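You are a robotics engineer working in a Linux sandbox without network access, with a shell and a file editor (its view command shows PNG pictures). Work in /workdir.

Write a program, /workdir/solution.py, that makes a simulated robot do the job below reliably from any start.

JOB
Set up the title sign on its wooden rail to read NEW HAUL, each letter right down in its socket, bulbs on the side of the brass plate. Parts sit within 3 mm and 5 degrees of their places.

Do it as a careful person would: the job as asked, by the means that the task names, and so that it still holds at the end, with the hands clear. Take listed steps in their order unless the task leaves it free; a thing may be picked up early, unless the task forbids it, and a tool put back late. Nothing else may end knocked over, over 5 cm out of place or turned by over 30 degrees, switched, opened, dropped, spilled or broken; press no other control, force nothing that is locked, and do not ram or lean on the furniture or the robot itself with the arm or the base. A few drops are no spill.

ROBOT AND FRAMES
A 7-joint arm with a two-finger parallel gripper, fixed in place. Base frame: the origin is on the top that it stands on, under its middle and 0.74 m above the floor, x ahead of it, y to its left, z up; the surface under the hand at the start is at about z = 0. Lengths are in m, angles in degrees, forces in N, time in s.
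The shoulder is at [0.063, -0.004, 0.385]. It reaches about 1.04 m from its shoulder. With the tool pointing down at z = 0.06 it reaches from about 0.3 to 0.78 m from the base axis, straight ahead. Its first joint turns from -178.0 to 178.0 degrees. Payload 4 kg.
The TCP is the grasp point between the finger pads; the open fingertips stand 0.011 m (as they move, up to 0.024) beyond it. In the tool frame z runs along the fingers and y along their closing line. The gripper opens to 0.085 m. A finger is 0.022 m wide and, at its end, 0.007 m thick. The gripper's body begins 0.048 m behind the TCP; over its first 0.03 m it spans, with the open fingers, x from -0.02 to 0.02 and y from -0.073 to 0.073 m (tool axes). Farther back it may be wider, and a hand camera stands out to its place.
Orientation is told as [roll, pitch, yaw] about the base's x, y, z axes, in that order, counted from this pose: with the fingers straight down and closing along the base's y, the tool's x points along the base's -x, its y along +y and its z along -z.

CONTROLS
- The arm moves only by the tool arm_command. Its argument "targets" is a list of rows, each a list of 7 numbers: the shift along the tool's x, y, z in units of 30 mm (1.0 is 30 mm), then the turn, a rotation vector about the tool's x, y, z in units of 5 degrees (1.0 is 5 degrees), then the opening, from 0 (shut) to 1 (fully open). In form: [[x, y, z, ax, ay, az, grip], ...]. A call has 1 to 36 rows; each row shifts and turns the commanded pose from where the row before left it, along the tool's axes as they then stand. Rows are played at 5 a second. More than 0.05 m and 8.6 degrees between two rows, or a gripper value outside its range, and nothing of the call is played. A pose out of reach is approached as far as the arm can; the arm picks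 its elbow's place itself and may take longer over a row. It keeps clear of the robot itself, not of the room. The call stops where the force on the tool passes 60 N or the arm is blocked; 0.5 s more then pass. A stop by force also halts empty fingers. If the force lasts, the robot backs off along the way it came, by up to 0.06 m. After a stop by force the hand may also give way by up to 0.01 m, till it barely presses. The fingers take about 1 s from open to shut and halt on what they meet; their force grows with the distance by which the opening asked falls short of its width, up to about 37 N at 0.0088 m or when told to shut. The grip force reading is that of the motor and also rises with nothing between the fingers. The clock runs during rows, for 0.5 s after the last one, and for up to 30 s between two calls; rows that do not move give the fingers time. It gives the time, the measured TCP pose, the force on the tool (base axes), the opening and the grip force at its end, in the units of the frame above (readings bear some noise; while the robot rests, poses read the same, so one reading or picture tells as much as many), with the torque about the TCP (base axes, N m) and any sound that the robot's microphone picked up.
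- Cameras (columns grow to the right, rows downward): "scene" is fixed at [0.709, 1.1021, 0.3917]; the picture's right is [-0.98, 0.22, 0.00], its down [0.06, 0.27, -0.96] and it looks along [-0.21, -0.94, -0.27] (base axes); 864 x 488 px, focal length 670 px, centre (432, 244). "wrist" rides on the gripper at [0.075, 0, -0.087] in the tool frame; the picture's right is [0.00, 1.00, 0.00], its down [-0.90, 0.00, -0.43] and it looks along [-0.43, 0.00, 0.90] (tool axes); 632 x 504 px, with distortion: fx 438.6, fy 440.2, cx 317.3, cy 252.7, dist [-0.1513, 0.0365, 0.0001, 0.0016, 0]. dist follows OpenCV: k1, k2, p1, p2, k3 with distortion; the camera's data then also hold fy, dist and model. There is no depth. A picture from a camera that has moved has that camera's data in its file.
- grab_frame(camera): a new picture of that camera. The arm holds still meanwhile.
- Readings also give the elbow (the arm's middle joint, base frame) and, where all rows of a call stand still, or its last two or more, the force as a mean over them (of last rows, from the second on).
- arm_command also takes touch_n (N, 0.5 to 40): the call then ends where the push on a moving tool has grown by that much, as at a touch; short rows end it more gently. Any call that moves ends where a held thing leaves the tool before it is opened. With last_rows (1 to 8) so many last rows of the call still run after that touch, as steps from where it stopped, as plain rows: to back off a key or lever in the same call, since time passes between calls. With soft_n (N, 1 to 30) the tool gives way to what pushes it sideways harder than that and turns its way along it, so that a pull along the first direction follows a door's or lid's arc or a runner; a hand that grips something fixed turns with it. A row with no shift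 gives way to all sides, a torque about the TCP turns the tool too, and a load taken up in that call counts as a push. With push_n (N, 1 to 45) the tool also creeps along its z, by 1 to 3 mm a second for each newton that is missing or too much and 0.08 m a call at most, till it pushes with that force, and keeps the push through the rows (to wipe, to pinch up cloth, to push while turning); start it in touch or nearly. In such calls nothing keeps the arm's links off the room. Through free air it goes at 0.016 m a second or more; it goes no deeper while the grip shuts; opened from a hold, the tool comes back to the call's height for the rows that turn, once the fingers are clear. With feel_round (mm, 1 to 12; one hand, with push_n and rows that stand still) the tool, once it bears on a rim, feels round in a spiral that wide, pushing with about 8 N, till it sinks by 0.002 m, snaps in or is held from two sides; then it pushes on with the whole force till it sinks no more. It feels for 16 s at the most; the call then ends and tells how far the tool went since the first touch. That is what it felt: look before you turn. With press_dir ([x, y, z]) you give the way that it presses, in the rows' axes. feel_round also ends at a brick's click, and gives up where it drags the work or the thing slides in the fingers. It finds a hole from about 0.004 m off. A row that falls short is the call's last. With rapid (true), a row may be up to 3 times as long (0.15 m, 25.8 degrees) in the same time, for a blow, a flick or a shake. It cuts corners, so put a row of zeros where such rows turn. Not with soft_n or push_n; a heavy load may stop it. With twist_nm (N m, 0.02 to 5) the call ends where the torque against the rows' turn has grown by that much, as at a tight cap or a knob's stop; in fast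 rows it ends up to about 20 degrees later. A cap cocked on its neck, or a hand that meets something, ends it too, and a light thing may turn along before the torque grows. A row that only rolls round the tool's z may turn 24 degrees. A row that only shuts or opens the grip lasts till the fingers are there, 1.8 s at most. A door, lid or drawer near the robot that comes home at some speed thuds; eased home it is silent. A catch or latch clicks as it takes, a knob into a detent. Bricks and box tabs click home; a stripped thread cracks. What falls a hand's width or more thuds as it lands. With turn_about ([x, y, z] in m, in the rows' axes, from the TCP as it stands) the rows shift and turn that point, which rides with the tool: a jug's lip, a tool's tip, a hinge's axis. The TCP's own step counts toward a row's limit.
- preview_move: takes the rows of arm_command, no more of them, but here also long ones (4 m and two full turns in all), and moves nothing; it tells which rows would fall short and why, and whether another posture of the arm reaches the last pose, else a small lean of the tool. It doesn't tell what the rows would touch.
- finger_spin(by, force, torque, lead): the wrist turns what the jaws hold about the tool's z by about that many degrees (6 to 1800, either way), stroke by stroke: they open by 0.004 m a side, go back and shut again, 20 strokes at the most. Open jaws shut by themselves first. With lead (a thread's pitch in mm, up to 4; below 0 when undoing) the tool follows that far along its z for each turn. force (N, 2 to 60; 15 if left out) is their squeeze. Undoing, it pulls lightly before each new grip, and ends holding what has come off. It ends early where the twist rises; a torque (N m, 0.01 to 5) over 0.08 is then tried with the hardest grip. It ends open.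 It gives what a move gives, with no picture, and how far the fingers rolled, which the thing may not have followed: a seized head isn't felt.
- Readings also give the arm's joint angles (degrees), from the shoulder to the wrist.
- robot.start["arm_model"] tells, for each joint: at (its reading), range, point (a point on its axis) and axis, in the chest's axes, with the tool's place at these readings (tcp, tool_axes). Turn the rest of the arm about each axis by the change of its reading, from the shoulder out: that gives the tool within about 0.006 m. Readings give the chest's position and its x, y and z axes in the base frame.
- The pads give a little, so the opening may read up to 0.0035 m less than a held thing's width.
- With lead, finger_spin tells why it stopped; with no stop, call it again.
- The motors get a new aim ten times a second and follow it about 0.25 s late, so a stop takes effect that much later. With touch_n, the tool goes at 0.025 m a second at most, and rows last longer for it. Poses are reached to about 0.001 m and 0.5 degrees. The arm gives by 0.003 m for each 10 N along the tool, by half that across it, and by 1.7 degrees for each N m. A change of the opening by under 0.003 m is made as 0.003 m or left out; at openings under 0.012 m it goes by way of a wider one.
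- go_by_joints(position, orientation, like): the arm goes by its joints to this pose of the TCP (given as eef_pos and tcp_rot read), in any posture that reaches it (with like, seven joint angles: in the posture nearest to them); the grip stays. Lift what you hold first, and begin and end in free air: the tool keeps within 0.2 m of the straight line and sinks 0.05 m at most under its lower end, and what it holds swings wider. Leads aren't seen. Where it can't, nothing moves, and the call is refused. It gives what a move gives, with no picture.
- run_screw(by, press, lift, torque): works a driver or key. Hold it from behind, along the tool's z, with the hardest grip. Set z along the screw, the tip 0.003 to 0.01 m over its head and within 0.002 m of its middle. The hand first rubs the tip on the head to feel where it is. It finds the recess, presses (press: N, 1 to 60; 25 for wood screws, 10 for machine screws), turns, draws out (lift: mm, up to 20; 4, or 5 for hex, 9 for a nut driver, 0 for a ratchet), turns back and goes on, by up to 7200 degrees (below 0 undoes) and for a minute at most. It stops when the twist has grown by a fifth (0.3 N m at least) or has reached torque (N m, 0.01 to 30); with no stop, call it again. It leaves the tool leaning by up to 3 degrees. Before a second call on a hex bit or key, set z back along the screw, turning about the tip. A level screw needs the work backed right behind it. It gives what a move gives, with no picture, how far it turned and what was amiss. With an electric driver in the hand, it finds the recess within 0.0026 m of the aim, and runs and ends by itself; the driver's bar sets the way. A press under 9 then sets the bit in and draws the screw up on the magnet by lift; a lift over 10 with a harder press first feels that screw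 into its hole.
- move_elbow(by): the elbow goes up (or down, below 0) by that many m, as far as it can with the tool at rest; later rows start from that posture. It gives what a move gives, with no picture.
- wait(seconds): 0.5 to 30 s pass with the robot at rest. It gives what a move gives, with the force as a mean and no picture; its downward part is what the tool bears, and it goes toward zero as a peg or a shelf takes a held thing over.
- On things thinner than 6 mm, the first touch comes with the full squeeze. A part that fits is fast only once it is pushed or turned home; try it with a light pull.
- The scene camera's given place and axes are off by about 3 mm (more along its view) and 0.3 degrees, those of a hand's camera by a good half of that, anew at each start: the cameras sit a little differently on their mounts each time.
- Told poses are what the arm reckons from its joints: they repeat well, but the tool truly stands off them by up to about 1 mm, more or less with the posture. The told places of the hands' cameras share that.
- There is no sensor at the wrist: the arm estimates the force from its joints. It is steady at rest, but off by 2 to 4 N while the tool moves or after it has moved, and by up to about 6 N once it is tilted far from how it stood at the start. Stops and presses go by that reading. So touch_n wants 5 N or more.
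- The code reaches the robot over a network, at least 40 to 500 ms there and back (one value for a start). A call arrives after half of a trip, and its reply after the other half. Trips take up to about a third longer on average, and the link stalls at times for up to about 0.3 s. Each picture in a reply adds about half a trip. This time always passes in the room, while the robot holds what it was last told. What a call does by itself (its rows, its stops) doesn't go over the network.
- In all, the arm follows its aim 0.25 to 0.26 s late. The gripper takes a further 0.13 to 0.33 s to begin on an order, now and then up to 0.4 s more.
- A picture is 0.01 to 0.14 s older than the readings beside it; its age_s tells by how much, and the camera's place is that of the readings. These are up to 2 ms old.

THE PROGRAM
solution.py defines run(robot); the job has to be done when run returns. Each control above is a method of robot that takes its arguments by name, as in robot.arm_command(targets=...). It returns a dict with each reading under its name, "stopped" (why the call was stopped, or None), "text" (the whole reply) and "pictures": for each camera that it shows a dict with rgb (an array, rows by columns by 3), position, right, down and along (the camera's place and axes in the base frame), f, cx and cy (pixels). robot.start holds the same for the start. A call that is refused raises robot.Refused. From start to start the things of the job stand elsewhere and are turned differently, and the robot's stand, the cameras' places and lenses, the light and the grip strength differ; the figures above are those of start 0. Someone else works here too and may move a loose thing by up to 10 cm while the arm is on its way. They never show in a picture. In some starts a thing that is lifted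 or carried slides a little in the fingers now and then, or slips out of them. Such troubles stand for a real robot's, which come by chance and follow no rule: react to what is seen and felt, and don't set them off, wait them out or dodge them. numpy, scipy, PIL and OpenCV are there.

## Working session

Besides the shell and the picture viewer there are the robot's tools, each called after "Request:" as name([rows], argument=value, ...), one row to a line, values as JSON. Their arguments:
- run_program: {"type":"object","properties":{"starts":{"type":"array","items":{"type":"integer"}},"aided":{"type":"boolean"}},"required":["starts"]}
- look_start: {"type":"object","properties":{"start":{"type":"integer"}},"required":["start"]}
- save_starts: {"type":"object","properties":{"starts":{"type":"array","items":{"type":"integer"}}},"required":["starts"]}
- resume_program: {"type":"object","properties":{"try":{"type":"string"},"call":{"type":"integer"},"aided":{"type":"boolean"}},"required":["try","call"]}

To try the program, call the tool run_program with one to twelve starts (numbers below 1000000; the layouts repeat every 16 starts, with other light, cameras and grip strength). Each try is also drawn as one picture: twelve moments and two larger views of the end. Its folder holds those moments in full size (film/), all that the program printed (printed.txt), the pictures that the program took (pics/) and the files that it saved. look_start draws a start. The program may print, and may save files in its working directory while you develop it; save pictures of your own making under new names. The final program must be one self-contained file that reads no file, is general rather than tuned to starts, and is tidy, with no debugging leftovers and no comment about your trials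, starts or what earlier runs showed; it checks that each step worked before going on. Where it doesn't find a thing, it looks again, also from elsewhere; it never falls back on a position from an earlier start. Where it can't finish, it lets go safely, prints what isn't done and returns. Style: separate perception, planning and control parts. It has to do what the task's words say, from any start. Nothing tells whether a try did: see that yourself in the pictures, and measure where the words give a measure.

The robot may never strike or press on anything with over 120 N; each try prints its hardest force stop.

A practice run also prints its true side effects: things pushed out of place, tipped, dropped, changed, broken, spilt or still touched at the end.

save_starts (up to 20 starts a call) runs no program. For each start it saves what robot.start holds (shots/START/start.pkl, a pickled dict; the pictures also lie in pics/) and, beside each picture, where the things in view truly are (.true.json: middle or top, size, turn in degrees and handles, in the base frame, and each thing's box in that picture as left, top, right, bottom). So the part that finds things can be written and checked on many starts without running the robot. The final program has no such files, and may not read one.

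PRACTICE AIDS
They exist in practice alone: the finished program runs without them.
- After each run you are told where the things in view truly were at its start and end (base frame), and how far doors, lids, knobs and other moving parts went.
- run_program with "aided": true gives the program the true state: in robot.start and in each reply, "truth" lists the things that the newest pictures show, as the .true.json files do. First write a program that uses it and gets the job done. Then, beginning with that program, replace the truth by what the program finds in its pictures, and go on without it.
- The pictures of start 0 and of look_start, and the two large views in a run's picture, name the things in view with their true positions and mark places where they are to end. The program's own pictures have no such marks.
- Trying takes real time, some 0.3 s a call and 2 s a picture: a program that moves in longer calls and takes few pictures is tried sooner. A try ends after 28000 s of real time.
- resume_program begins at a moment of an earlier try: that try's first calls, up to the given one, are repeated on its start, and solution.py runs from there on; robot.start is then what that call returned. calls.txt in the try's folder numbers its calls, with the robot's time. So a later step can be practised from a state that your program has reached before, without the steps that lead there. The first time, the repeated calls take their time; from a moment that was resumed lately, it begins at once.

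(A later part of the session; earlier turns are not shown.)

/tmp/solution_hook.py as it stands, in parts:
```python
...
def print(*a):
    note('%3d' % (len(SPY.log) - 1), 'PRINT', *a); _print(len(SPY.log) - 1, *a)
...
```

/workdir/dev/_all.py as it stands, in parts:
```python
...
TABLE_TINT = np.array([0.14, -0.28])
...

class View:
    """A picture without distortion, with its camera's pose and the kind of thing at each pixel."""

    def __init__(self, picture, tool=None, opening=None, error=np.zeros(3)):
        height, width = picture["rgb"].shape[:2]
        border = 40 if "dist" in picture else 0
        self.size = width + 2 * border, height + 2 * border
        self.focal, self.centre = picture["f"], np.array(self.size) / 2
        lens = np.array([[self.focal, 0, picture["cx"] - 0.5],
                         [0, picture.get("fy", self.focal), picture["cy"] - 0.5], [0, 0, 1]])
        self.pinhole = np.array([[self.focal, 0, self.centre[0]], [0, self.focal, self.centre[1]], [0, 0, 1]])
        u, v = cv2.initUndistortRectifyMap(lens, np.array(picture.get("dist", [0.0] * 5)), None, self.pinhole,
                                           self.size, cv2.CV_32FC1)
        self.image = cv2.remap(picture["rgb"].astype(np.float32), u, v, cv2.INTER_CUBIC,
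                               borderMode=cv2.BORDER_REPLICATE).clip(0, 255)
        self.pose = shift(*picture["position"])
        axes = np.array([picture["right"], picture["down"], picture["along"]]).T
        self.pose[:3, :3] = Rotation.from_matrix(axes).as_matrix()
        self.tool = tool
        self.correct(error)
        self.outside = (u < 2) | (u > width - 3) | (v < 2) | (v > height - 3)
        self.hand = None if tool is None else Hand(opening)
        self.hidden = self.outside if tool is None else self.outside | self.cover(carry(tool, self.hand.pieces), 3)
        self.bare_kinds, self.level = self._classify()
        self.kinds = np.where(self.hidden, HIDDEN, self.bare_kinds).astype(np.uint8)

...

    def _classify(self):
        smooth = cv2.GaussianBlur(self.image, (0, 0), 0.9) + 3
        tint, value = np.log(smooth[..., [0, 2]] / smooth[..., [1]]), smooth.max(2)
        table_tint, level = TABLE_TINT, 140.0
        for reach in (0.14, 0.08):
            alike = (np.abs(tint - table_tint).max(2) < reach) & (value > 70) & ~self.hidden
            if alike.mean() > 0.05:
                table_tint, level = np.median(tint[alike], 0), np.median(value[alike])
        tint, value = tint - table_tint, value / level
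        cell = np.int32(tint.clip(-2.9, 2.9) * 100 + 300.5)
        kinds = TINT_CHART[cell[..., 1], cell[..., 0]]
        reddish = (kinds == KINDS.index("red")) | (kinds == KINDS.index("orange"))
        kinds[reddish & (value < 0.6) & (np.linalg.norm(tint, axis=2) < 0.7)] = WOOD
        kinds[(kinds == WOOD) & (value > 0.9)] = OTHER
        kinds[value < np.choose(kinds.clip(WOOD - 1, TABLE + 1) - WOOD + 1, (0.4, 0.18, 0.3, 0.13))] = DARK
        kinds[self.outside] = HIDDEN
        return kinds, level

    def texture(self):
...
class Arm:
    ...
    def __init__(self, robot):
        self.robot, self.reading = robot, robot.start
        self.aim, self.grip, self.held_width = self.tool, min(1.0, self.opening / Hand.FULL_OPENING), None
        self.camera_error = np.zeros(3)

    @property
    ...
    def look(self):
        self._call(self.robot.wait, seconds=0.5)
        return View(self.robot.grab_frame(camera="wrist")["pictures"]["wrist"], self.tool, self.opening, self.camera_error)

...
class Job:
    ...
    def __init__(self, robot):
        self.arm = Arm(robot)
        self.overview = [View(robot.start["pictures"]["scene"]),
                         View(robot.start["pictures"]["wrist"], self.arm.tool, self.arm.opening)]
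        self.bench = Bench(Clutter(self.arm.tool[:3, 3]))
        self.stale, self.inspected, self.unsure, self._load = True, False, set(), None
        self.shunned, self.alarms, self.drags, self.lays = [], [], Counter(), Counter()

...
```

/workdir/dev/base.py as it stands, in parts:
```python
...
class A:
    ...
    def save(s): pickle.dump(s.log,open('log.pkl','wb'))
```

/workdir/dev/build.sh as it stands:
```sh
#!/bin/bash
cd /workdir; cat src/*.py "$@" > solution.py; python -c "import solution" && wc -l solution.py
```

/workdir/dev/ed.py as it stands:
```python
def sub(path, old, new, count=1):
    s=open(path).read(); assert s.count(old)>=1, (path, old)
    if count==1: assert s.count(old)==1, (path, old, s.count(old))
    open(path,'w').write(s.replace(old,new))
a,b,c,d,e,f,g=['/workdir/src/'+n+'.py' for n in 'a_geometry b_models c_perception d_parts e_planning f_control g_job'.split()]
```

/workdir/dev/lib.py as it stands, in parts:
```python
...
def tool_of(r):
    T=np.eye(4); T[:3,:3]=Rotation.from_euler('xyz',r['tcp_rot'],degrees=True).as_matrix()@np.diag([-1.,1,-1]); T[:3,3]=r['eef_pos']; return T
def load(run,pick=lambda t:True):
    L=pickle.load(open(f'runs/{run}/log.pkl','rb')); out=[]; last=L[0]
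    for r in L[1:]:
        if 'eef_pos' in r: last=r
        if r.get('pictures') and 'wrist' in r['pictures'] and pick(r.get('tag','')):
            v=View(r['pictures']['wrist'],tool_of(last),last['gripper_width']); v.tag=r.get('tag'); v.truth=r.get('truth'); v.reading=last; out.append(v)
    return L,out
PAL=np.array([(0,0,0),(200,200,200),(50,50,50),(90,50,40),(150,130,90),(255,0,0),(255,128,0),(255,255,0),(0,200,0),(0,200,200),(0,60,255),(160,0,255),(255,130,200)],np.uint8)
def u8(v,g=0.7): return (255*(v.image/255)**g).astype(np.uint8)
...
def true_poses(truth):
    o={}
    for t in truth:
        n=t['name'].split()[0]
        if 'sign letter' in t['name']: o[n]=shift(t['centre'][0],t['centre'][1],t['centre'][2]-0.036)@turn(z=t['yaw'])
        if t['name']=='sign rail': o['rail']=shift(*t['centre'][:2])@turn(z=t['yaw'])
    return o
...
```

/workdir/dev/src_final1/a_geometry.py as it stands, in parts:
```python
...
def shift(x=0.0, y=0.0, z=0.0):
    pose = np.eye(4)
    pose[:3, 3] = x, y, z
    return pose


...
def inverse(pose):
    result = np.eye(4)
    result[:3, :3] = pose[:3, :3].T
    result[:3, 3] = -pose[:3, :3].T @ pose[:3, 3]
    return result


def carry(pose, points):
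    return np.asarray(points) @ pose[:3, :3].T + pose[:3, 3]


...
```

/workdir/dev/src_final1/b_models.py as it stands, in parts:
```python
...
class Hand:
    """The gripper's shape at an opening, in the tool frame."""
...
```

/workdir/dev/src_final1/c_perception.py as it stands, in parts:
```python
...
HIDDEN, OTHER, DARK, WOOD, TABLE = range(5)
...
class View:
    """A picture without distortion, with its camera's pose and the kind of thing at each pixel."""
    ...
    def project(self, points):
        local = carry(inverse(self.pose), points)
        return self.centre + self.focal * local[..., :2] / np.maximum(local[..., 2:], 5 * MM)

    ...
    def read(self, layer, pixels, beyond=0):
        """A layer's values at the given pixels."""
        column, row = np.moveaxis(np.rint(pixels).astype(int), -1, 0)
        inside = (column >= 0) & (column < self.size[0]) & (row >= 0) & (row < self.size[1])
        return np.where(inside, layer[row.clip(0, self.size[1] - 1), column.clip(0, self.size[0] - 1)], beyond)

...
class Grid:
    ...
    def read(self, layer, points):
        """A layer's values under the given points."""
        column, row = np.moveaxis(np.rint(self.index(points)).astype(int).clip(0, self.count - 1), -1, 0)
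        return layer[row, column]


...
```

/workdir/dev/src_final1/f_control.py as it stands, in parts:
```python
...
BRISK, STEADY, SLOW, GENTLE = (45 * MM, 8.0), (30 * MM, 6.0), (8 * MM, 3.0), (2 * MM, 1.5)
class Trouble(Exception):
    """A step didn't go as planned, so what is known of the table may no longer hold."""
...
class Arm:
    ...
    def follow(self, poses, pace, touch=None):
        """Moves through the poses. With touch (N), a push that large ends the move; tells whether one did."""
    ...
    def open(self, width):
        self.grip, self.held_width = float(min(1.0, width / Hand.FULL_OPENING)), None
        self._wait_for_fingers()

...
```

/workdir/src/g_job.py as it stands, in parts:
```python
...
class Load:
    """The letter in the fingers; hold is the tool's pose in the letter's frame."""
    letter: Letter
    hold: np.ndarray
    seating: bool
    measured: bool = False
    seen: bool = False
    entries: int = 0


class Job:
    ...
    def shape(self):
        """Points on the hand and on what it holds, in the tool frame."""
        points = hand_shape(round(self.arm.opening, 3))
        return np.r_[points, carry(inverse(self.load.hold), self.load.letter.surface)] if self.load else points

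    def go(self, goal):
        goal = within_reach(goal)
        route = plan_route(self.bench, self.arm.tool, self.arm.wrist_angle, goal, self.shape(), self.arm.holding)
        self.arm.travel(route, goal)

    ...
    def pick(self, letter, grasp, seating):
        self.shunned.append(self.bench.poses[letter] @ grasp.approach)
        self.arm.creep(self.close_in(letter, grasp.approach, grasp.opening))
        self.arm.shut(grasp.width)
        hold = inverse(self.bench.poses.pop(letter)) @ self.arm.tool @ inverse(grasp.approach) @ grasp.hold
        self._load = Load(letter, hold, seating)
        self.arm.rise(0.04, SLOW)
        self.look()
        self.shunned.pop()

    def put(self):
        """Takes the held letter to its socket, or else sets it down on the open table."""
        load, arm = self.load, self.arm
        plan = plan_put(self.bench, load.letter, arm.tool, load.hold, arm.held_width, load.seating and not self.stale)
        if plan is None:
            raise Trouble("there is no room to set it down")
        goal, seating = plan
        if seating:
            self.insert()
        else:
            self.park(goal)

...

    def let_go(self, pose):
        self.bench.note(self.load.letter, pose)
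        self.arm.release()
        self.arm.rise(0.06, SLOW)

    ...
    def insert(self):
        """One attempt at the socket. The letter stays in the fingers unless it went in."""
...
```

```bash
cd /workdir; mv dev/sheet.py dev/pics.py; grep -ho "sheet([^)]*)" dev/*.py | sort | uniq -c | sort -rn | head -8; cat > dev/sheet.py <<'E'
import cv2, numpy as np
def sheet(ims, cols, path, scale=1):
    h=max(i.shape[0] for i in ims); w=max(i.shape[1] for i in ims)
    ims=[np.pad(i,((0,h-i.shape[0]),(0,w-i.shape[1]),(0,0))) for i in ims]
    while len(ims)%cols: ims.append(np.zeros_like(ims[0]))
    out=np.vstack([np.hstack(ims[i:i+cols]) for i in range(0,len(ims),cols)])
    if scale!=1: out=cv2.resize(out,None,fx=scale,fy=scale,interpolation=cv2.INTER_AREA)
    cv2.imwrite(path,out[...,::-1])
E
cat >> dev/lib.py <<'E'
CAM_AXES=np.array([[0,1,0],[-0.9026,0,-0.4305],[-0.4305,0,0.9026]]).T
def pic_view(run,n,opening=0.085,camera='wrist'):
    p=json.load(open(f'runs/{run}/pics/{n:03d}_{camera}.json')); p['rgb']=cv2.imread(f'runs/{run}/pics/{n:03d}_{camera}.png')[...,::-1].copy()
    if camera=='scene': return View(p)
    T=np.eye(4); T[:3,:3]=Rotation.from_matrix(np.array([p['right'],p['down'],p['along']]).T@CAM_AXES.T).as_matrix(); T[:3,3]=np.array(p['position'])-T[:3,:3]@Hand.CAMERA
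    return View(p,T,opening)
E
cat > dev/t29.py <<'E'
from lib import *
ims=[]
for n in (4,8,12,16,20,24):
    v=pic_view('026_start75',n); ims+=[u8(v,1),PAL[v.kinds]]
    s=cv2.GaussianBlur(v.image,(0,0),.9)+3; t=np.log(s[...,[0,2]]/s[...,[1]]); m=(s.max(2)>70)&~v.hidden
    H,xe,ye=np.histogram2d(*t[m].T,bins=[np.arange(-.5,1,.02),np.arange(-1,.5,.02)]); i,j=np.unravel_index(H.argmax(),H.shape); print(n,xe[i],ye[j],v.level)
sheet(ims,4,'v/a.png',0.55)
E
python dev/t29.py
```

```text
      3 sheet(ims,4,'v/a.png')
      2 sheet(ims,3,'v/a.png')
      1 sheet(ims[:8],4,'v/a.png',lab[:8])
      1 sheet(ims[:4],4,'v/a.png')
      1 sheet(ims[8:],4,'v/b.png',lab[8:])
      1 sheet(ims,9,'v/a.png')
      1 sheet(ims,7,'v/a.png',[v.tag for v in V])
      1 sheet(ims,3,'v/b.png',lab)
4 0.24000000000000066 -0.23999999999999932 154.62384
8 0.32000000000000073 -0.37999999999999945 163.57156
12 0.34000000000000075 -0.4199999999999995 170.23619
16 0.34000000000000075 -0.4199999999999995 140.0
20 0.34000000000000075 -0.4199999999999995 165.33011
24 0.32000000000000073 -0.37999999999999945 181.8324
```

View /workdir/v/a.png

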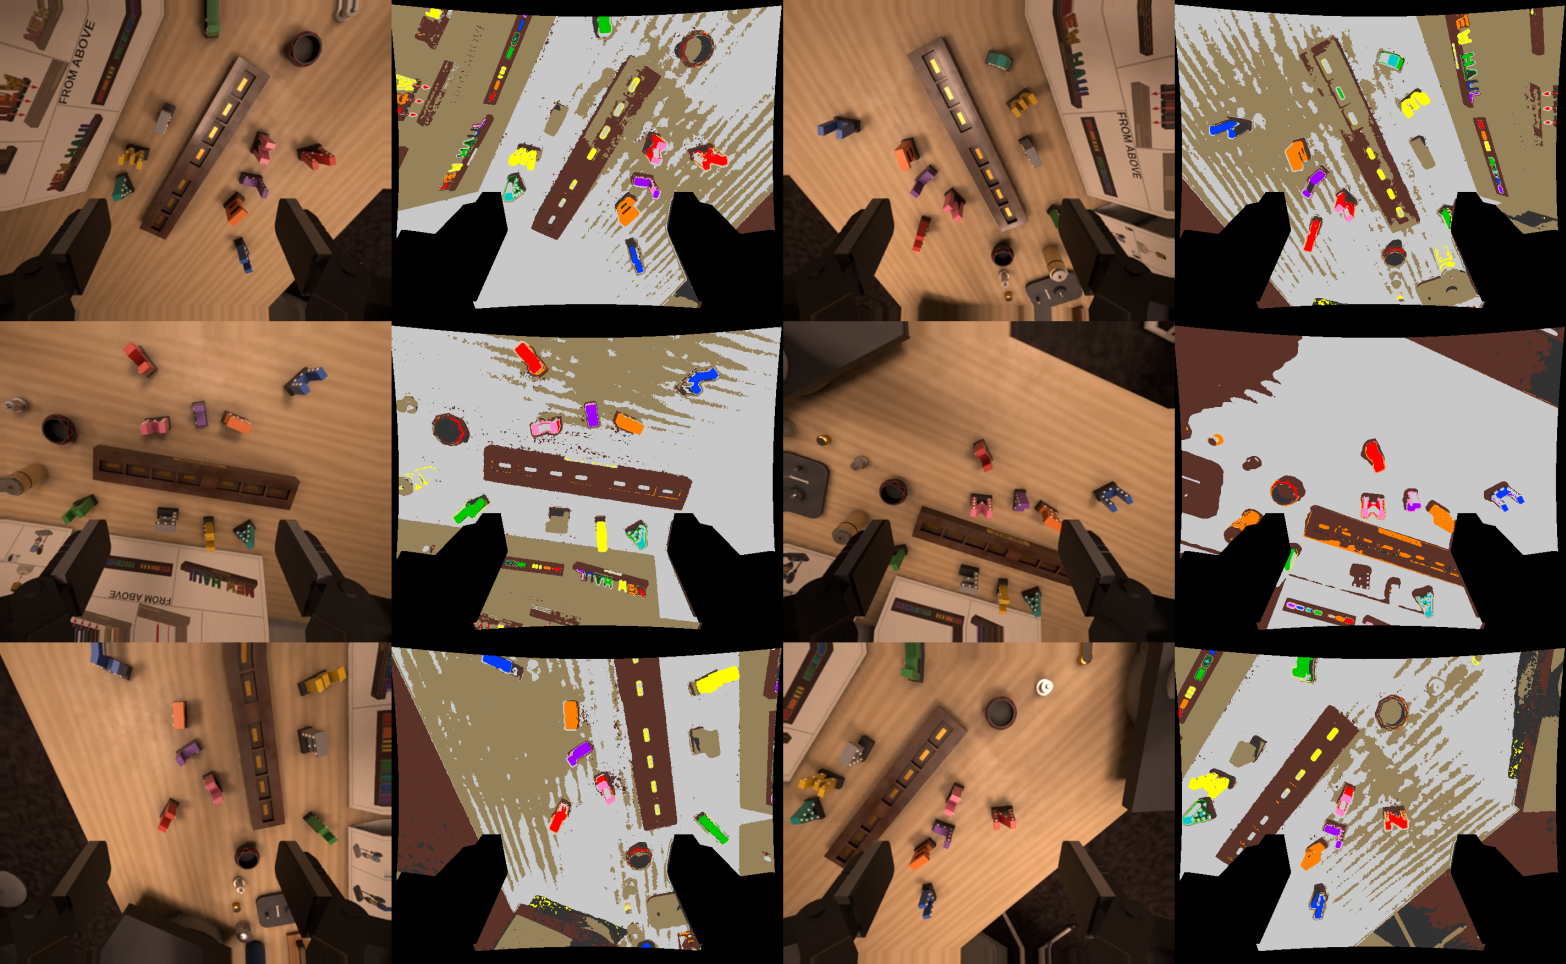

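Request:
save_starts(starts=[1000,1001,1002,1003,1004,1005,1006,1007,1008,1009,1010,1011,1012,1013,1014,1015,1016,1017,1018,1019])

```text
shots/1000: start.pkl, pics/000_scene.true.json, pics/000_wrist.true.json
shots/1001: start.pkl, pics/000_scene.true.json, pics/000_wrist.true.json
shots/1002: start.pkl, pics/000_scene.true.json, pics/000_wrist.true.json
shots/1003: start.pkl, pics/000_scene.true.json, pics/000_wrist.true.json
shots/1004: start.pkl, pics/000_scene.true.json, pics/000_wrist.true.json
shots/1005: start.pkl, pics/000_scene.true.json, pics/000_wrist.true.json
shots/1006: start.pkl, pics/000_scene.true.json, pics/000_wrist.true.json
shots/1007: start.pkl, pics/000_scene.true.json, pics/000_wrist.true.json
shots/1008: start.pkl, pics/000_scene.true.json, pics/000_wrist.true.json
shots/1009: start.pkl, pics/000_scene.true.json, pics/000_wrist.true.json
shots/1010: start.pkl, pics/000_scene.true.json, pics/000_wrist.true.json
shots/1011: start.pkl, pics/000_scene.true.json, pics/000_wrist.true.json
shots/1012: start.pkl, pics/000_scene.true.json, pics/000_wrist.true.json
shots/1013: start.pkl, pics/000_scene.true.json, pics/000_wrist.true.json
shots/1014: start.pkl, pics/000_scene.true.json, pics/000_wrist.true.json
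shots/1015: start.pkl, pics/000_scene.true.json, pics/000_wrist.true.json
shots/1016: start.pkl, pics/000_scene.true.json, pics/000_wrist.true.json
shots/1017: start.pkl, pics/000_scene.true.json, pics/000_wrist.true.json
shots/1018: start.pkl, pics/000_scene.true.json, pics/000_wrist.true.json
shots/1019: start.pkl, pics/000_scene.true.json, pics/000_wrist.true.json
```

Request:
save_starts(starts=[1020,1021,1022,1023,1024,1025,1026,1027,1028,1029,1030,1031,1032,1033,1034,1035,1036,1037,1038,1039])

```text
shots/1020: start.pkl, pics/000_scene.true.json, pics/000_wrist.true.json
shots/1021: start.pkl, pics/000_scene.true.json, pics/000_wrist.true.json
shots/1022: start.pkl, pics/000_scene.true.json, pics/000_wrist.true.json
shots/1023: start.pkl, pics/000_scene.true.json, pics/000_wrist.true.json
shots/1024: start.pkl, pics/000_scene.true.json, pics/000_wrist.true.json
shots/1025: start.pkl, pics/000_scene.true.json, pics/000_wrist.true.json
shots/1026: start.pkl, pics/000_scene.true.json, pics/000_wrist.true.json
shots/1027: start.pkl, pics/000_scene.true.json, pics/000_wrist.true.json
shots/1028: start.pkl, pics/000_scene.true.json, pics/000_wrist.true.json
shots/1029: start.pkl, pics/000_scene.true.json, pics/000_wrist.true.json
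shots/1030: start.pkl, pics/000_scene.true.json, pics/000_wrist.true.json
shots/1031: start.pkl, pics/000_scene.true.json, pics/000_wrist.true.json
shots/1032: start.pkl, pics/000_scene.true.json, pics/000_wrist.true.json
shots/1033: start.pkl, pics/000_scene.true.json, pics/000_wrist.true.json
shots/1034: start.pkl, pics/000_scene.true.json, pics/000_wrist.true.json
shots/1035: start.pkl, pics/000_scene.true.json, pics/000_wrist.true.json
shots/1036: start.pkl, pics/000_scene.true.json, pics/000_wrist.true.json
shots/1037: start.pkl, pics/000_scene.true.json, pics/000_wrist.true.json
shots/1038: start.pkl, pics/000_scene.true.json, pics/000_wrist.true.json
shots/1039: start.pkl, pics/000_scene.true.json, pics/000_wrist.true.json
```

Request:
save_starts(starts=[1040,1041,1042,1043,1044,1045,1046,1047,1048,1049,1050,1051,1052,1053,1054,1055,1056,1057,1058,1059])

```text
shots/1040: start.pkl, pics/000_scene.true.json, pics/000_wrist.true.json
shots/1041: start.pkl, pics/000_scene.true.json, pics/000_wrist.true.json
shots/1042: start.pkl, pics/000_scene.true.json, pics/000_wrist.true.json
shots/1043: start.pkl, pics/000_scene.true.json, pics/000_wrist.true.json
shots/1044: start.pkl, pics/000_scene.true.json, pics/000_wrist.true.json
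shots/1045: start.pkl, pics/000_scene.true.json, pics/000_wrist.true.json
shots/1046: start.pkl, pics/000_scene.true.json, pics/000_wrist.true.json
shots/1047: start.pkl, pics/000_scene.true.json, pics/000_wrist.true.json
shots/1048: start.pkl, pics/000_scene.true.json, pics/000_wrist.true.json
shots/1049: start.pkl, pics/000_scene.true.json, pics/000_wrist.true.json
shots/1050: start.pkl, pics/000_scene.true.json, pics/000_wrist.true.json
shots/1051: start.pkl, pics/000_scene.true.json, pics/000_wrist.true.json
shots/1052: start.pkl, pics/000_scene.true.json, pics/000_wrist.true.json
shots/1053: start.pkl, pics/000_scene.true.json, pics/000_wrist.true.json
shots/1054: start.pkl, pics/000_scene.true.json, pics/000_wrist.true.json
shots/1055: start.pkl, pics/000_scene.true.json, pics/000_wrist.true.json
shots/1056: start.pkl, pics/000_scene.true.json, pics/000_wrist.true.json
shots/1057: start.pkl, pics/000_scene.true.json, pics/000_wrist.true.json
shots/1058: start.pkl, pics/000_scene.true.json, pics/000_wrist.true.json
shots/1059: start.pkl, pics/000_scene.true.json, pics/000_wrist.true.json
```

Request:
save_starts(starts=[1060,1061,1062,1063,1064,1065,1066,1067,1068,1069,1070,1071,1072,1073,1074,1075,1076,1077,1078,1079])

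```text
shots/1060: start.pkl, pics/000_scene.true.json, pics/000_wrist.true.json
shots/1061: start.pkl, pics/000_scene.true.json, pics/000_wrist.true.json
shots/1062: start.pkl, pics/000_scene.true.json, pics/000_wrist.true.json
shots/1063: start.pkl, pics/000_scene.true.json, pics/000_wrist.true.json
shots/1064: start.pkl, pics/000_scene.true.json, pics/000_wrist.true.json
shots/1065: start.pkl, pics/000_scene.true.json, pics/000_wrist.true.json
shots/1066: start.pkl, pics/000_scene.true.json, pics/000_wrist.true.json
shots/1067: start.pkl, pics/000_scene.true.json, pics/000_wrist.true.json
shots/1068: start.pkl, pics/000_scene.true.json, pics/000_wrist.true.json
shots/1069: start.pkl, pics/000_scene.true.json, pics/000_wrist.true.json
shots/1070: start.pkl, pics/000_scene.true.json, pics/000_wrist.true.json
shots/1071: start.pkl, pics/000_scene.true.json, pics/000_wrist.true.json
shots/1072: start.pkl, pics/000_scene.true.json, pics/000_wrist.true.json
shots/1073: start.pkl, pics/000_scene.true.json, pics/000_wrist.true.json
shots/1074: start.pkl, pics/000_scene.true.json, pics/000_wrist.true.json
shots/1075: start.pkl, pics/000_scene.true.json, pics/000_wrist.true.json
shots/1076: start.pkl, pics/000_scene.true.json, pics/000_wrist.true.json
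shots/1077: start.pkl, pics/000_scene.true.json, pics/000_wrist.true.json
shots/1078: start.pkl, pics/000_scene.true.json, pics/000_wrist.true.json
shots/1079: start.pkl, pics/000_scene.true.json, pics/000_wrist.true.json
```

```bash
cd /workdir; ls shots | wc -l; cat > dev/t30.py <<'E'
from lib import *
# table tint measured on table beside the rail (truth), per camera
out=[]
for s in sorted(map(int,os.listdir('shots'))):
    st=pickle.load(open(f'shots/{s}/start.pkl','rb'))
    tr=json.load(open(f'shots/{s}/pics/000_scene.true.json')); tr=tr if isinstance(tr,list) else tr.get('things',tr)
    rail=true_poses(tr)['rail']; pts=carry(rail,[(x,y,0) for x in np.linspace(-.3,.3,40) for y in np.r_[np.linspace(-.24,-.05,14),np.linspace(.05,.15,8)]])
    row=[s]
    for cam in('wrist','scene'):
        v=View(st['pictures'][cam],tool_of(st),st['gripper_width']) if cam=='wrist' else View(st['pictures'][cam])
        px=v.project(pts); ok=~v.read(v.hidden,px,True)
        sm=cv2.GaussianBlur(v.image,(0,0),.9)+3
        col=np.array([v.read(sm[...,k],px[ok]) for k in range(3)]).T
        if len(col)<40: row+=[np.nan]*5; continue
        row+=[*np.median(np.log(col[:,[0,2]]/col[:,[1]]),0),np.median(col.max(1)),np.mean(v.read(v.kinds,px[ok])==TABLE),v.level]
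    out.append(row)
out=np.array(out); np.save('/tmp/tints.npy',out)
print(np.nanpercentile(out[:,1:],[0,2,10,50,90,98,100],axis=0))
print(out[(out[:,4]<0.55)|(out[:,9]<0.5)])
E
python dev/t30.py
```

```text
116
[[  0.02   -0.329  91.955   0.614  95.403   0.078  -0.345  92.219   0.014  95.768]
 [  0.096  -0.325 103.661   0.753 108.452   0.095  -0.338 104.783   0.021 100.9  ]
 [  0.12   -0.308 112.993   0.787 116.174   0.122  -0.321 116.489   0.644 127.417]
 [  0.145  -0.284 129.651   0.833 133.608   0.157  -0.294 128.172   0.709 138.906]
 [  0.179  -0.254 152.115   0.883 162.245   0.18   -0.265 137.838   0.76  151.245]
 [  0.2    -0.241 174.278   0.909 180.921   0.208  -0.246 147.357   0.876 170.013]
 [  0.211  -0.2   181.297   0.922 192.161   0.241  -0.227 165.177   0.911 179.824]]
[[  19.       0.122   -0.292  110.475    0.883  108.128    0.237   -0.34   132.889    0.014  102.67 ]
 [  27.       0.133   -0.284  134.762    0.797  148.062    0.167   -0.345  124.866    0.019   96.362]
 [  29.       0.094   -0.238  125.474    0.819  132.566    0.126   -0.242   92.219    0.408  147.064]
 [1010.       0.116   -0.255  111.597    0.922  111.816    0.194   -0.328  125.661    0.024   95.768]
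 [1046.       0.18    -0.298  117.578    0.884  116.864    0.241   -0.344  134.449    0.017  100.142]]
```

Request:
save_starts(starts=[75,69,1080,1081,1082,1083,1084,1085,1086,1087,1088,1089,1090,1091,1092,1093,1094,1095,1096,1097])

```text
shots/75: start.pkl, pics/000_scene.true.json, pics/000_wrist.true.json
shots/69: start.pkl, pics/000_scene.true.json, pics/000_wrist.true.json
shots/1080: start.pkl, pics/000_scene.true.json, pics/000_wrist.true.json
shots/1081: start.pkl, pics/000_scene.true.json, pics/000_wrist.true.json
shots/1082: start.pkl, pics/000_scene.true.json, pics/000_wrist.true.json
shots/1083: start.pkl, pics/000_scene.true.json, pics/000_wrist.true.json
shots/1084: start.pkl, pics/000_scene.true.json, pics/000_wrist.true.json
shots/1085: start.pkl, pics/000_scene.true.json, pics/000_wrist.true.json
shots/1086: start.pkl, pics/000_scene.true.json, pics/000_wrist.true.json
shots/1087: start.pkl, pics/000_scene.true.json, pics/000_wrist.true.json
shots/1088: start.pkl, pics/000_scene.true.json, pics/000_wrist.true.json
shots/1089: start.pkl, pics/000_scene.true.json, pics/000_wrist.true.json
shots/1090: start.pkl, pics/000_scene.true.json, pics/000_wrist.true.json
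shots/1091: start.pkl, pics/000_scene.true.json, pics/000_wrist.true.json
shots/1092: start.pkl, pics/000_scene.true.json, pics/000_wrist.true.json
shots/1093: start.pkl, pics/000_scene.true.json, pics/000_wrist.true.json
shots/1094: start.pkl, pics/000_scene.true.json, pics/000_wrist.true.json
shots/1095: start.pkl, pics/000_scene.true.json, pics/000_wrist.true.json
shots/1096: start.pkl, pics/000_scene.true.json, pics/000_wrist.true.json
shots/1097: start.pkl, pics/000_scene.true.json, pics/000_wrist.true.json
```

Request:
save_starts(starts=[1100,1101,1102,1103,1104,1105,1106,1107,1108,1109,1110,1111,1112,1113,1114,1115,1116,1117,1118,1119])

```text
shots/1100: start.pkl, pics/000_scene.true.json, pics/000_wrist.true.json
shots/1101: start.pkl, pics/000_scene.true.json, pics/000_wrist.true.json
shots/1102: start.pkl, pics/000_scene.true.json, pics/000_wrist.true.json
shots/1103: start.pkl, pics/000_scene.true.json, pics/000_wrist.true.json
shots/1104: start.pkl, pics/000_scene.true.json, pics/000_wrist.true.json
shots/1105: start.pkl, pics/000_scene.true.json, pics/000_wrist.true.json
shots/1106: start.pkl, pics/000_scene.true.json, pics/000_wrist.true.json
shots/1107: start.pkl, pics/000_scene.true.json, pics/000_wrist.true.json
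shots/1108: start.pkl, pics/000_scene.true.json, pics/000_wrist.true.json
shots/1109: start.pkl, pics/000_scene.true.json, pics/000_wrist.true.json
shots/1110: start.pkl, pics/000_scene.true.json, pics/000_wrist.true.json
shots/1111: start.pkl, pics/000_scene.true.json, pics/000_wrist.true.json
shots/1112: start.pkl, pics/000_scene.true.json, pics/000_wrist.true.json
shots/1113: start.pkl, pics/000_scene.true.json, pics/000_wrist.true.json
shots/1114: start.pkl, pics/000_scene.true.json, pics/000_wrist.true.json
shots/1115: start.pkl, pics/000_scene.true.json, pics/000_wrist.true.json
shots/1116: start.pkl, pics/000_scene.true.json, pics/000_wrist.true.json
shots/1117: start.pkl, pics/000_scene.true.json, pics/000_wrist.true.json
shots/1118: start.pkl, pics/000_scene.true.json, pics/000_wrist.true.json
shots/1119: start.pkl, pics/000_scene.true.json, pics/000_wrist.true.json
```

Request:
save_starts(starts=[1120,1121,1122,1123,1124,1125,1126,1127,1128,1129,1130,1131,1132,1133,1134,1135,1136,1137,1138,1139])

```text
shots/1120: start.pkl, pics/000_scene.true.json, pics/000_wrist.true.json
shots/1121: start.pkl, pics/000_scene.true.json, pics/000_wrist.true.json
shots/1122: start.pkl, pics/000_scene.true.json, pics/000_wrist.true.json
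shots/1123: start.pkl, pics/000_scene.true.json, pics/000_wrist.true.json
shots/1124: start.pkl, pics/000_scene.true.json, pics/000_wrist.true.json
shots/1125: start.pkl, pics/000_scene.true.json, pics/000_wrist.true.json
shots/1126: start.pkl, pics/000_scene.true.json, pics/000_wrist.true.json
shots/1127: start.pkl, pics/000_scene.true.json, pics/000_wrist.true.json
shots/1128: start.pkl, pics/000_scene.true.json, pics/000_wrist.true.json
shots/1129: start.pkl, pics/000_scene.true.json, pics/000_wrist.true.json
shots/1130: start.pkl, pics/000_scene.true.json, pics/000_wrist.true.json
shots/1131: start.pkl, pics/000_scene.true.json, pics/000_wrist.true.json
shots/1132: start.pkl, pics/000_scene.true.json, pics/000_wrist.true.json
shots/1133: start.pkl, pics/000_scene.true.json, pics/000_wrist.true.json
shots/1134: start.pkl, pics/000_scene.true.json, pics/000_wrist.true.json
shots/1135: start.pkl, pics/000_scene.true.json, pics/000_wrist.true.json
shots/1136: start.pkl, pics/000_scene.true.json, pics/000_wrist.true.json
shots/1137: start.pkl, pics/000_scene.true.json, pics/000_wrist.true.json
shots/1138: start.pkl, pics/000_scene.true.json, pics/000_wrist.true.json
shots/1139: start.pkl, pics/000_scene.true.json, pics/000_wrist.true.json
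```

Request:
save_starts(starts=[1140,1141,1142,1143,1144,1145,1146,1147,1148,1149,1150,1151,1152,1153,1154,1155,1156,1157,1158,1159])

```text
shots/1140: start.pkl, pics/000_scene.true.json, pics/000_wrist.true.json
shots/1141: start.pkl, pics/000_scene.true.json, pics/000_wrist.true.json
shots/1142: start.pkl, pics/000_scene.true.json, pics/000_wrist.true.json
shots/1143: start.pkl, pics/000_scene.true.json, pics/000_wrist.true.json
shots/1144: start.pkl, pics/000_scene.true.json, pics/000_wrist.true.json
shots/1145: start.pkl, pics/000_scene.true.json, pics/000_wrist.true.json
shots/1146: start.pkl, pics/000_scene.true.json, pics/000_wrist.true.json
shots/1147: start.pkl, pics/000_scene.true.json, pics/000_wrist.true.json
shots/1148: start.pkl, pics/000_scene.true.json, pics/000_wrist.true.json
shots/1149: start.pkl, pics/000_scene.true.json, pics/000_wrist.true.json
shots/1150: start.pkl, pics/000_scene.true.json, pics/000_wrist.true.json
shots/1151: start.pkl, pics/000_scene.true.json, pics/000_wrist.true.json
shots/1152: start.pkl, pics/000_scene.true.json, pics/000_wrist.true.json
shots/1153: start.pkl, pics/000_scene.true.json, pics/000_wrist.true.json
shots/1154: start.pkl, pics/000_scene.true.json, pics/000_wrist.true.json
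shots/1155: start.pkl, pics/000_scene.true.json, pics/000_wrist.true.json
shots/1156: start.pkl, pics/000_scene.true.json, pics/000_wrist.true.json
shots/1157: start.pkl, pics/000_scene.true.json, pics/000_wrist.true.json
shots/1158: start.pkl, pics/000_scene.true.json, pics/000_wrist.true.json
shots/1159: start.pkl, pics/000_scene.true.json, pics/000_wrist.true.json
```

```bash
cd /workdir; cat > dev/t31.py <<'E'
from lib import *
out=[]
for s in sorted(map(int,os.listdir('shots'))):
    st=pickle.load(open(f'shots/{s}/start.pkl','rb'))
    tr=json.load(open(f'shots/{s}/pics/000_scene.true.json')); tr=tr if isinstance(tr,list) else tr.get('things',tr)
    rail=true_poses(tr)['rail']; pts=carry(rail,[(x,y,0) for x in np.linspace(-.3,.3,40) for y in np.r_[np.linspace(-.24,-.05,14),np.linspace(.05,.15,8)]])
    v=View(st['pictures']['wrist'],tool_of(st),st['gripper_width']); px=v.project(pts); ok=~v.read(v.hidden,px,True)
    sm=cv2.GaussianBlur(v.image,(0,0),.9)+3; col=np.array([v.read(sm[...,k],px[ok]) for k in range(3)]).T
    g=st['pictures']['wrist']['rgb'].astype(np.float32).mean(2)
    noise=np.median(np.abs(g-cv2.blur(g,(3,3)))); 
    lg=np.log(g+10); e1=np.percentile(np.hypot(*np.gradient(cv2.GaussianBlur(lg,(0,0),.5))),99.5); e2=np.percentile(np.hypot(*np.gradient(cv2.GaussianBlur(lg,(0,0),2.5))),99.5)
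    out.append([s,*(np.median(np.log(col[:,[0,2]]/col[:,[1]]),0) if len(col)>40 else (np.nan,)*2),np.median(col.max(1)) if len(col)>40 else np.nan,noise,e1/e2,(g>250).mean()])
out=np.array(out); np.save('/tmp/tints.npy',out)
print(len(out)); print(np.nanpercentile(out[:,1:],[0,2,10,50,90,98,100],axis=0))
for k,n in enumerate(['rg','bg','level','noise','sharp','burnt'],1):
    o=out[np.isfinite(out[:,k])]; o=o[np.argsort(o[:,k])]; print(n,[(int(r[0]),round(r[k],2).item()) for r in np.r_[o[:3],o[-3:]]])
E
python dev/t31.py
```

```text
196
[[  0.02   -0.402  91.955   0.37    1.864   0.   ]
 [  0.084  -0.328 104.346   0.37    1.947   0.   ]
 [  0.12   -0.309 113.149   0.444   2.17    0.   ]
 [  0.146  -0.284 129.479   0.704   2.601   0.   ]
 [  0.177  -0.254 150.751   1.185   3.271   0.   ]
 [  0.201  -0.24  169.408   1.333   3.633   0.   ]
 [  0.352  -0.2   181.297   1.37    3.801   0.006]]
rg [(1019, 0.02), (1108, 0.03), (1049, 0.08), (1106, 0.21), (1011, 0.21), (75, 0.35)]
bg [(75, -0.4), (1159, -0.33), (1017, -0.33), (29, -0.24), (1108, -0.23), (1019, -0.2)]
level [(1009, 91.95), (1108, 97.64), (1052, 100.89), (16, 175.85), (1019, 177.74), (23, 181.3)]
noise [(1079, 0.37), (7, 0.37), (1029, 0.37), (1148, 1.33), (1150, 1.33), (1038, 1.37)]
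sharp [(1095, 1.86), (1062, 1.91), (1044, 1.91), (1052, 3.66), (1026, 3.73), (8, 3.8)]
burnt [(0, 0.0), (1, 0.0), (2, 0.0), (1039, 0.0), (1019, 0.0), (1031, 0.01)]
```

```bash
cd /workdir/dev && cp _all.py _old.py && python - <<'E'
from ed import *
sub(c,'''class View:
    """A picture without distortion, with its camera's pose and the kind of thing at each pixel."""

    def __init__(self, picture, tool=None, opening=None, error=(0, 0, 0)):
''','''def table_colour(tints, values, like=None):
    """The table's tint and brightness from those of a picture's pixels; like is an earlier view of that camera.

    Paper is paler than the table, so of the bright colours that fill a good part of the picture the warmest counts.
    """
    tint, level, reach = (like.tint, like.level, 0.14) if like else (TABLE_TINT, np.percentile(values, 90), 0.4)
    tints, values, least = tints[values > level / 2], values[values > level / 2], 0.04 * len(values)
    steps = np.arange(-reach, reach + 0.01, 0.02)
    counts = np.histogram2d(*(tints - tint).T, bins=(steps, steps))[0]
    counts = ndimage.gaussian_filter(counts, 1, mode="constant")
    peaks = (counts == ndimage.maximum_filter(counts, 5)) & (25 * ndimage.uniform_filter(counts, 5, mode="constant") > least)
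    if not peaks.any():
        return tint, level
    tint = tint + 0.01 + max(steps[np.argwhere(peaks)], key=lambda peak: peak[0] - peak[1])
    for _ in range(2):
        alike = np.abs(tints - tint).max(1) < 0.08
        tint, level = np.median(tints[alike], 0), np.median(values[alike])
    return tint, level


class View:
    """A picture without distortion, with its camera's pose and the kind of thing at each pixel."""

    def __init__(self, picture, tool=None, opening=None, error=(0, 0, 0), like=None):
''')
sub(c,'''        self.bare_kinds, self.level = self._classify()
''','''        self.tint, self.level, self.bare_kinds = self._classify(like)
''')
sub(c,'''    def _classify(self):
''','''    def _classify(self, like):
''')
sub(c,'''        table_tint, level = TABLE_TINT, 140.0
        for reach in (0.14, 0.08):
            alike = (np.abs(tint - table_tint).max(2) < reach) & (value > 70) & ~self.hidden
            if alike.mean() > 0.05:
                table_tint, level = np.median(tint[alike], 0), np.median(value[alike])
''','''        table_tint, level = table_colour(tint[~self.hidden][::3], value[~self.hidden][::3], like)
''')
sub(c,'        return kinds, level\n','        return table_tint, level, kinds\n')
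sub(f,'''        self.camera_error = np.zeros(3)
''','''        self.first_view = View(robot.start["pictures"]["wrist"], self.tool, self.opening)
        self.camera_error = np.zeros(3)
''')
sub(f,'self.opening, self.camera_error)','self.opening, self.camera_error, self.first_view)')
sub(g,'''        self.overview = [View(robot.start["pictures"]["scene"]),
                         View(robot.start["pictures"]["wrist"], self.arm.tool, self.arm.opening)]
''','''        self.overview = [View(robot.start["pictures"]["scene"]), self.arm.first_view]
''')
E
cd ..; cat > dev/t32.py <<'E'
from lib import *
T=np.load('/tmp/tints.npy'); rng=np.random.default_rng(0); bad=0; D=[]
for row in T:
    s=int(row[0]); st=pickle.load(open(f'shots/{s}/start.pkl','rb'))
    tr=json.load(open(f'shots/{s}/pics/000_scene.true.json')); tr=tr if isinstance(tr,list) else tr.get('things',tr)
    rail=true_poses(tr)['rail']; pts=carry(rail,[(x,y,0) for x in np.linspace(-.3,.3,40) for y in np.r_[np.linspace(-.24,-.05,14),np.linspace(.05,.15,8)]])
    for k in range(2):
        gain=np.exp(rng.uniform(-1,1,3)*(.25,0,.25)*k+k*rng.uniform(-.7,.1))
        for cam in('wrist','scene'):
            p=dict(st['pictures'][cam]); p['rgb']=np.uint8((p['rgb']*gain).clip(0,255)+.5*k*0)
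            v=View(p,tool_of(st),st['gripper_width']) if cam=='wrist' else View(p)
            px=v.project(pts); ok=~v.read(v.hidden,px,True)
            if ok.sum()<40: continue
            share=np.mean(v.read(v.kinds,px[ok])==TABLE)
            if k==0 and cam=='wrist': D.append(v.tint-row[1:3])
            if share<0.5: print(s,cam,k,gain,share,v.tint,v.level)
print(np.nanpercentile(D,[0,2,50,98,100],axis=0))
E
time python dev/t32.py
```

```text
29 scene 0 [1. 1. 1.] 0.40795454545454546 [ 0.13  -0.291] 147.374
29 scene 1 [0.941 1.095 1.089] 0.4068181818181818 [-0.018 -0.297] 140.93886
1085 scene 0 [1. 1. 1.] 0.48977272727272725 [ 0.165 -0.298] 117.604706
1085 scene 1 [0.717 0.654 0.702] 0.49204545454545456 [ 0.252 -0.228] 84.71483
1101 scene 0 [1. 1. 1.] 0.29204545454545455 [ 0.089 -0.256] 138.32541
1101 scene 1 [0.457 0.556 0.454] 0.29318181818181815 [-0.101 -0.445] 70.79505
[[-0.016 -0.01 ]
 [-0.011 -0.008]
 [-0.002  0.003]
 [ 0.004  0.013]
 [ 0.007  0.016]]
real	1m1.629s
user	1m1.827s
sys	0m4.167s
```

```bash
cd /workdir; cat > dev/t33.py <<'E'
from lib import *
import _old
run=sys.argv[1]
L=pickle.load(open(f'runs/{run}/log.pkl','rb')); last=L[0]; first=View(L[0]['pictures']['wrist'],tool_of(last),last['gripper_width']); rows=[]
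for i,r in enumerate(L):
    if 'eef_pos' in r: last=r
    if i and r.get('pictures') and 'wrist' in r['pictures']:
        a=(r['pictures']['wrist'],tool_of(last),last['gripper_width']); v=View(*a,like=first); o=_old.View(*a)
        rows.append([i,*(v.tint-first.tint),v.level/o.level,np.mean((v.kinds!=o.kinds)[~v.hidden]),np.mean(v.kinds[~v.hidden]==TABLE)-np.mean(o.kinds[~v.hidden]==TABLE)])
rows=np.array(rows)
print(run,len(rows),'dtint',np.abs(rows[:,1:3]).max(0),'level',rows[:,3].min().round(2),rows[:,3].max().round(2),'changed med %.3f'%np.median(rows[:,4]),[(int(r[0]),round(r[4],2).item(),round(r[5],2).item()) for r in rows if r[4]>0.04][:8])
E
nproc; python -c "import sys; sys.path.insert(0,'dev'); import lib"; ls -d runs/0{18,19,20,21,23}_* | xargs -n1 basename | xargs -P 4 -n1 sh -c 'sleep $(python -c "import random;print(random.random()*2)"); python dev/t33.py $0' 2>&1 | sort
```

```text
2
018_start36 60 dtint [0.014 0.03 ] level 0.96 1.01 changed med 0.000 []
018_start37 51 dtint [0.014 0.026] level 0.98 1.0 changed med 0.000 []
018_start38 55 dtint [0.012 0.026] level 1.0 1.01 changed med 0.000 []
018_start39 178 dtint [0.016 0.023] level 1.0 1.02 changed med 0.000 []
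018_start40 97 dtint [0.015 0.026] level 1.0 1.04 changed med 0.000 []
018_start41 330 dtint [0.014 0.029] level 0.88 1.48 changed med 0.000 [(385, 0.85, -0.22), (477, 0.85, -0.23), (595, 0.04, -0.03), (598, 0.47, -0.29), (605, 0.85, -0.21), (696, 0.66, -0.21)]
018_start42 271 dtint [0.014 0.034] level 1.0 1.0 changed med 0.000 []
018_start43 51 dtint [0.012 0.025] level 0.98 1.0 changed med 0.000 []
019_start44 55 dtint [0.01  0.025] level 0.98 1.0 changed med 0.000 []
019_start45 53 dtint [0.012 0.023] level 1.0 1.01 changed med 0.000 []
019_start46 48 dtint [0.014 0.031] level 0.99 1.0 changed med 0.000 []
019_start47 57 dtint [0.011 0.019] level 1.0 1.04 changed med 0.001 []
019_start48 218 dtint [0.013 0.028] level 1.0 1.0 changed med 0.000 []
019_start49 63 dtint [0.014 0.033] level 1.0 1.0 changed med 0.000 []
020_start41 83 dtint [0.018 0.021] level 0.96 1.0 changed med 0.000 []
020_start48 78 dtint [0.013 0.029] level 1.0 1.0 changed med 0.000 []
020_start50 51 dtint [0.009 0.02 ] level 0.98 1.0 changed med 0.001 []
020_start51 51 dtint [0.013 0.024] level 0.95 1.0 changed med 0.002 []
020_start52 139 dtint [0.015 0.031] level 0.99 1.04 changed med 0.000 []
020_start53 51 dtint [0.016 0.024] level 0.99 1.0 changed med 0.000 []
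020_start54 55 dtint [0.011 0.022] level 1.0 1.04 changed med 0.000 []
020_start55 51 dtint [0.023 0.028] level 1.0 1.07 changed med 0.002 []
021_start56 95 dtint [0.016 0.032] level 0.99 1.0 changed med 0.000 []
021_start57 53 dtint [0.011 0.02 ] level 0.99 1.0 changed med 0.000 []
021_start58 49 dtint [0.015 0.022] level 1.0 1.01 changed med 0.000 []
021_start59 75 dtint [0.015 0.019] level 0.98 1.0 changed med 0.000 []
021_start60 52 dtint [0.014 0.033] level 1.0 1.02 changed med 0.000 []
021_start61 71 dtint [0.011 0.021] level 1.0 1.01 changed med 0.000 []
021_start62 51 dtint [0.017 0.036] level 0.99 1.0 changed med 0.000 []
021_start63 142 dtint [0.02  0.022] level 1.0 1.06 changed med 0.000 []
023_start63 92 dtint [0.022 0.023] level 1.0 1.03 changed med 0.000 []
023_start64 106 dtint [0.016 0.021] level 0.97 1.0 changed med 0.000 []
023_start65 48 dtint [0.011 0.028] level 0.99 1.0 changed med 0.000 []
023_start79 48 dtint [0.013 0.018] level 0.99 1.0 changed med 0.000 []
023_start95 57 dtint [0.01  0.021] level 0.98 1.0 changed med 0.000 []
```

```bash
cd /workdir; cat > dev/t34.py <<'E'
from lib import *
import _old
L=pickle.load(open(f'runs/{sys.argv[1]}/log.pkl','rb')); last=L[0]; first=View(L[0]['pictures']['wrist'],tool_of(last),last['gripper_width']); ims=[]
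print(first.tint,first.level)
for i,r in enumerate(L):
    if 'eef_pos' in r: last=r
    if str(i) in sys.argv[2:]:
        a=(r['pictures']['wrist'],tool_of(last),last['gripper_width']); v=View(*a,like=first); o=_old.View(*a)
        ims+=[u8(v,1),PAL[o.kinds],PAL[v.kinds]]; print(i,v.tint,v.level,o.level)
sheet(ims,3,'v/a.png',0.5)
E
python dev/t34.py 018_start41 385 598 696
```

```text
[ 0.19  -0.318] 123.33822
385 [ 0.195 -0.325] 128.34058 144.14832
598 [ 0.183 -0.291] 137.11415 132.34537
696 [ 0.18  -0.289] 149.40826 100.72187
```

View /workdir/v/a.png

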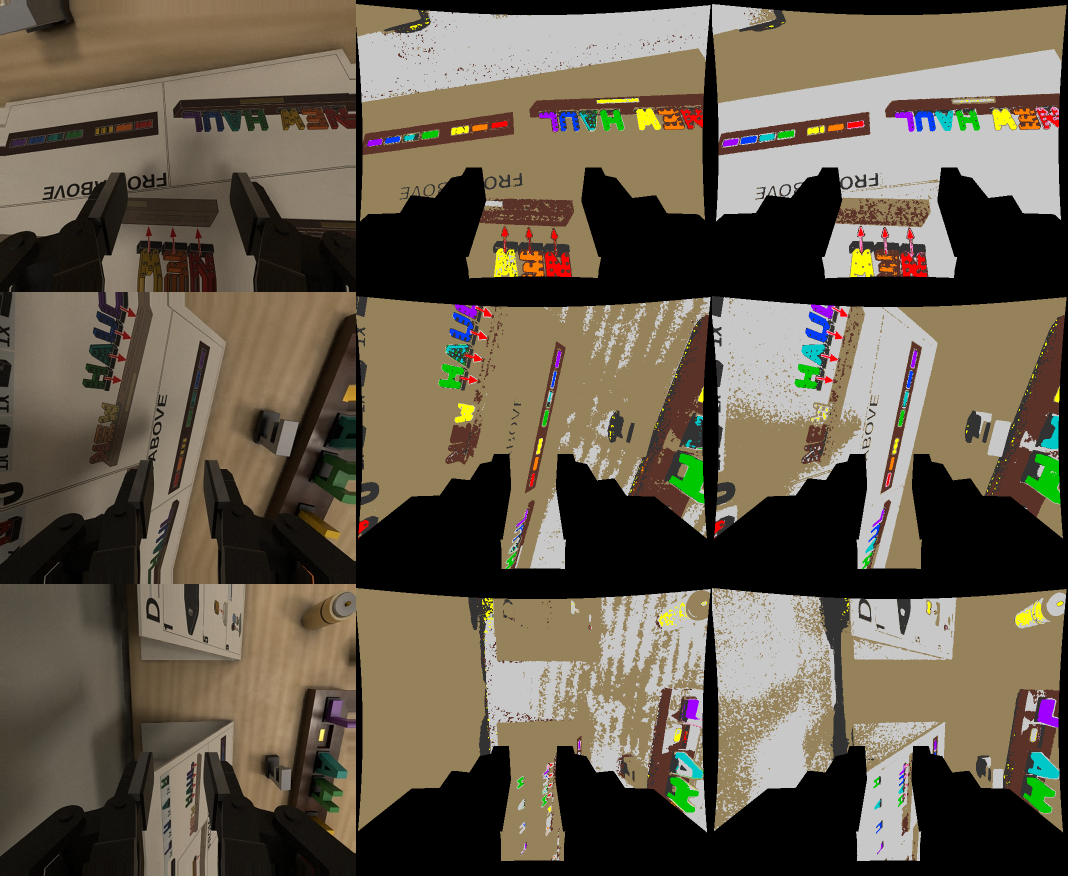

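```bash
cd /workdir/dev && python - <<'E'
from ed import *
sub(g,'''    """The letter in the fingers; hold is the tool's pose in the letter's frame."""
    letter: Letter
    hold: np.ndarray
''','''    """The letter in the fingers; hold is the tool's pose in the letter's frame, origin its pose as it took it."""
    letter: Letter
    hold: np.ndarray
    origin: np.ndarray
''')
sub(g,'Load(letter, hold, seating)','Load(letter, hold, self.arm.tool, seating)')
sub(g,'''        if plan is None:
            raise Trouble("there is no room to set it down")
''','''        if plan is None:
            self.put_back()
            raise Trouble("there was no room to set it down elsewhere")
''')
sub(g,'''    def let_go(self, pose):''','''    def put_back(self):
        load = self.load
        self.shunned.append(load.origin)
        self.go(shift(z=0.04) @ load.origin)
        self.arm.follow([load.origin], GENTLE, touch=6)
        self.let_go(self.arm.tool @ inverse(load.hold))

    def let_go(self, pose):''')
sub(c,'''    peaks = (counts == ndimage.maximum_filter(counts, 5)) & (25 * ndimage.uniform_filter(counts, 5, mode="constant") > least)
''','''    nearby = ndimage.convolve(counts, np.ones((5, 5)), mode="constant")
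    peaks = (counts == ndimage.maximum_filter(counts, 5)) & (nearby > least)
''')
E
cd ..; dev/build.sh dev/hook.py; awk 'length>120 {print FILENAME":"FNR": "length}' src/*.py
```

```text
2090 solution.py
```

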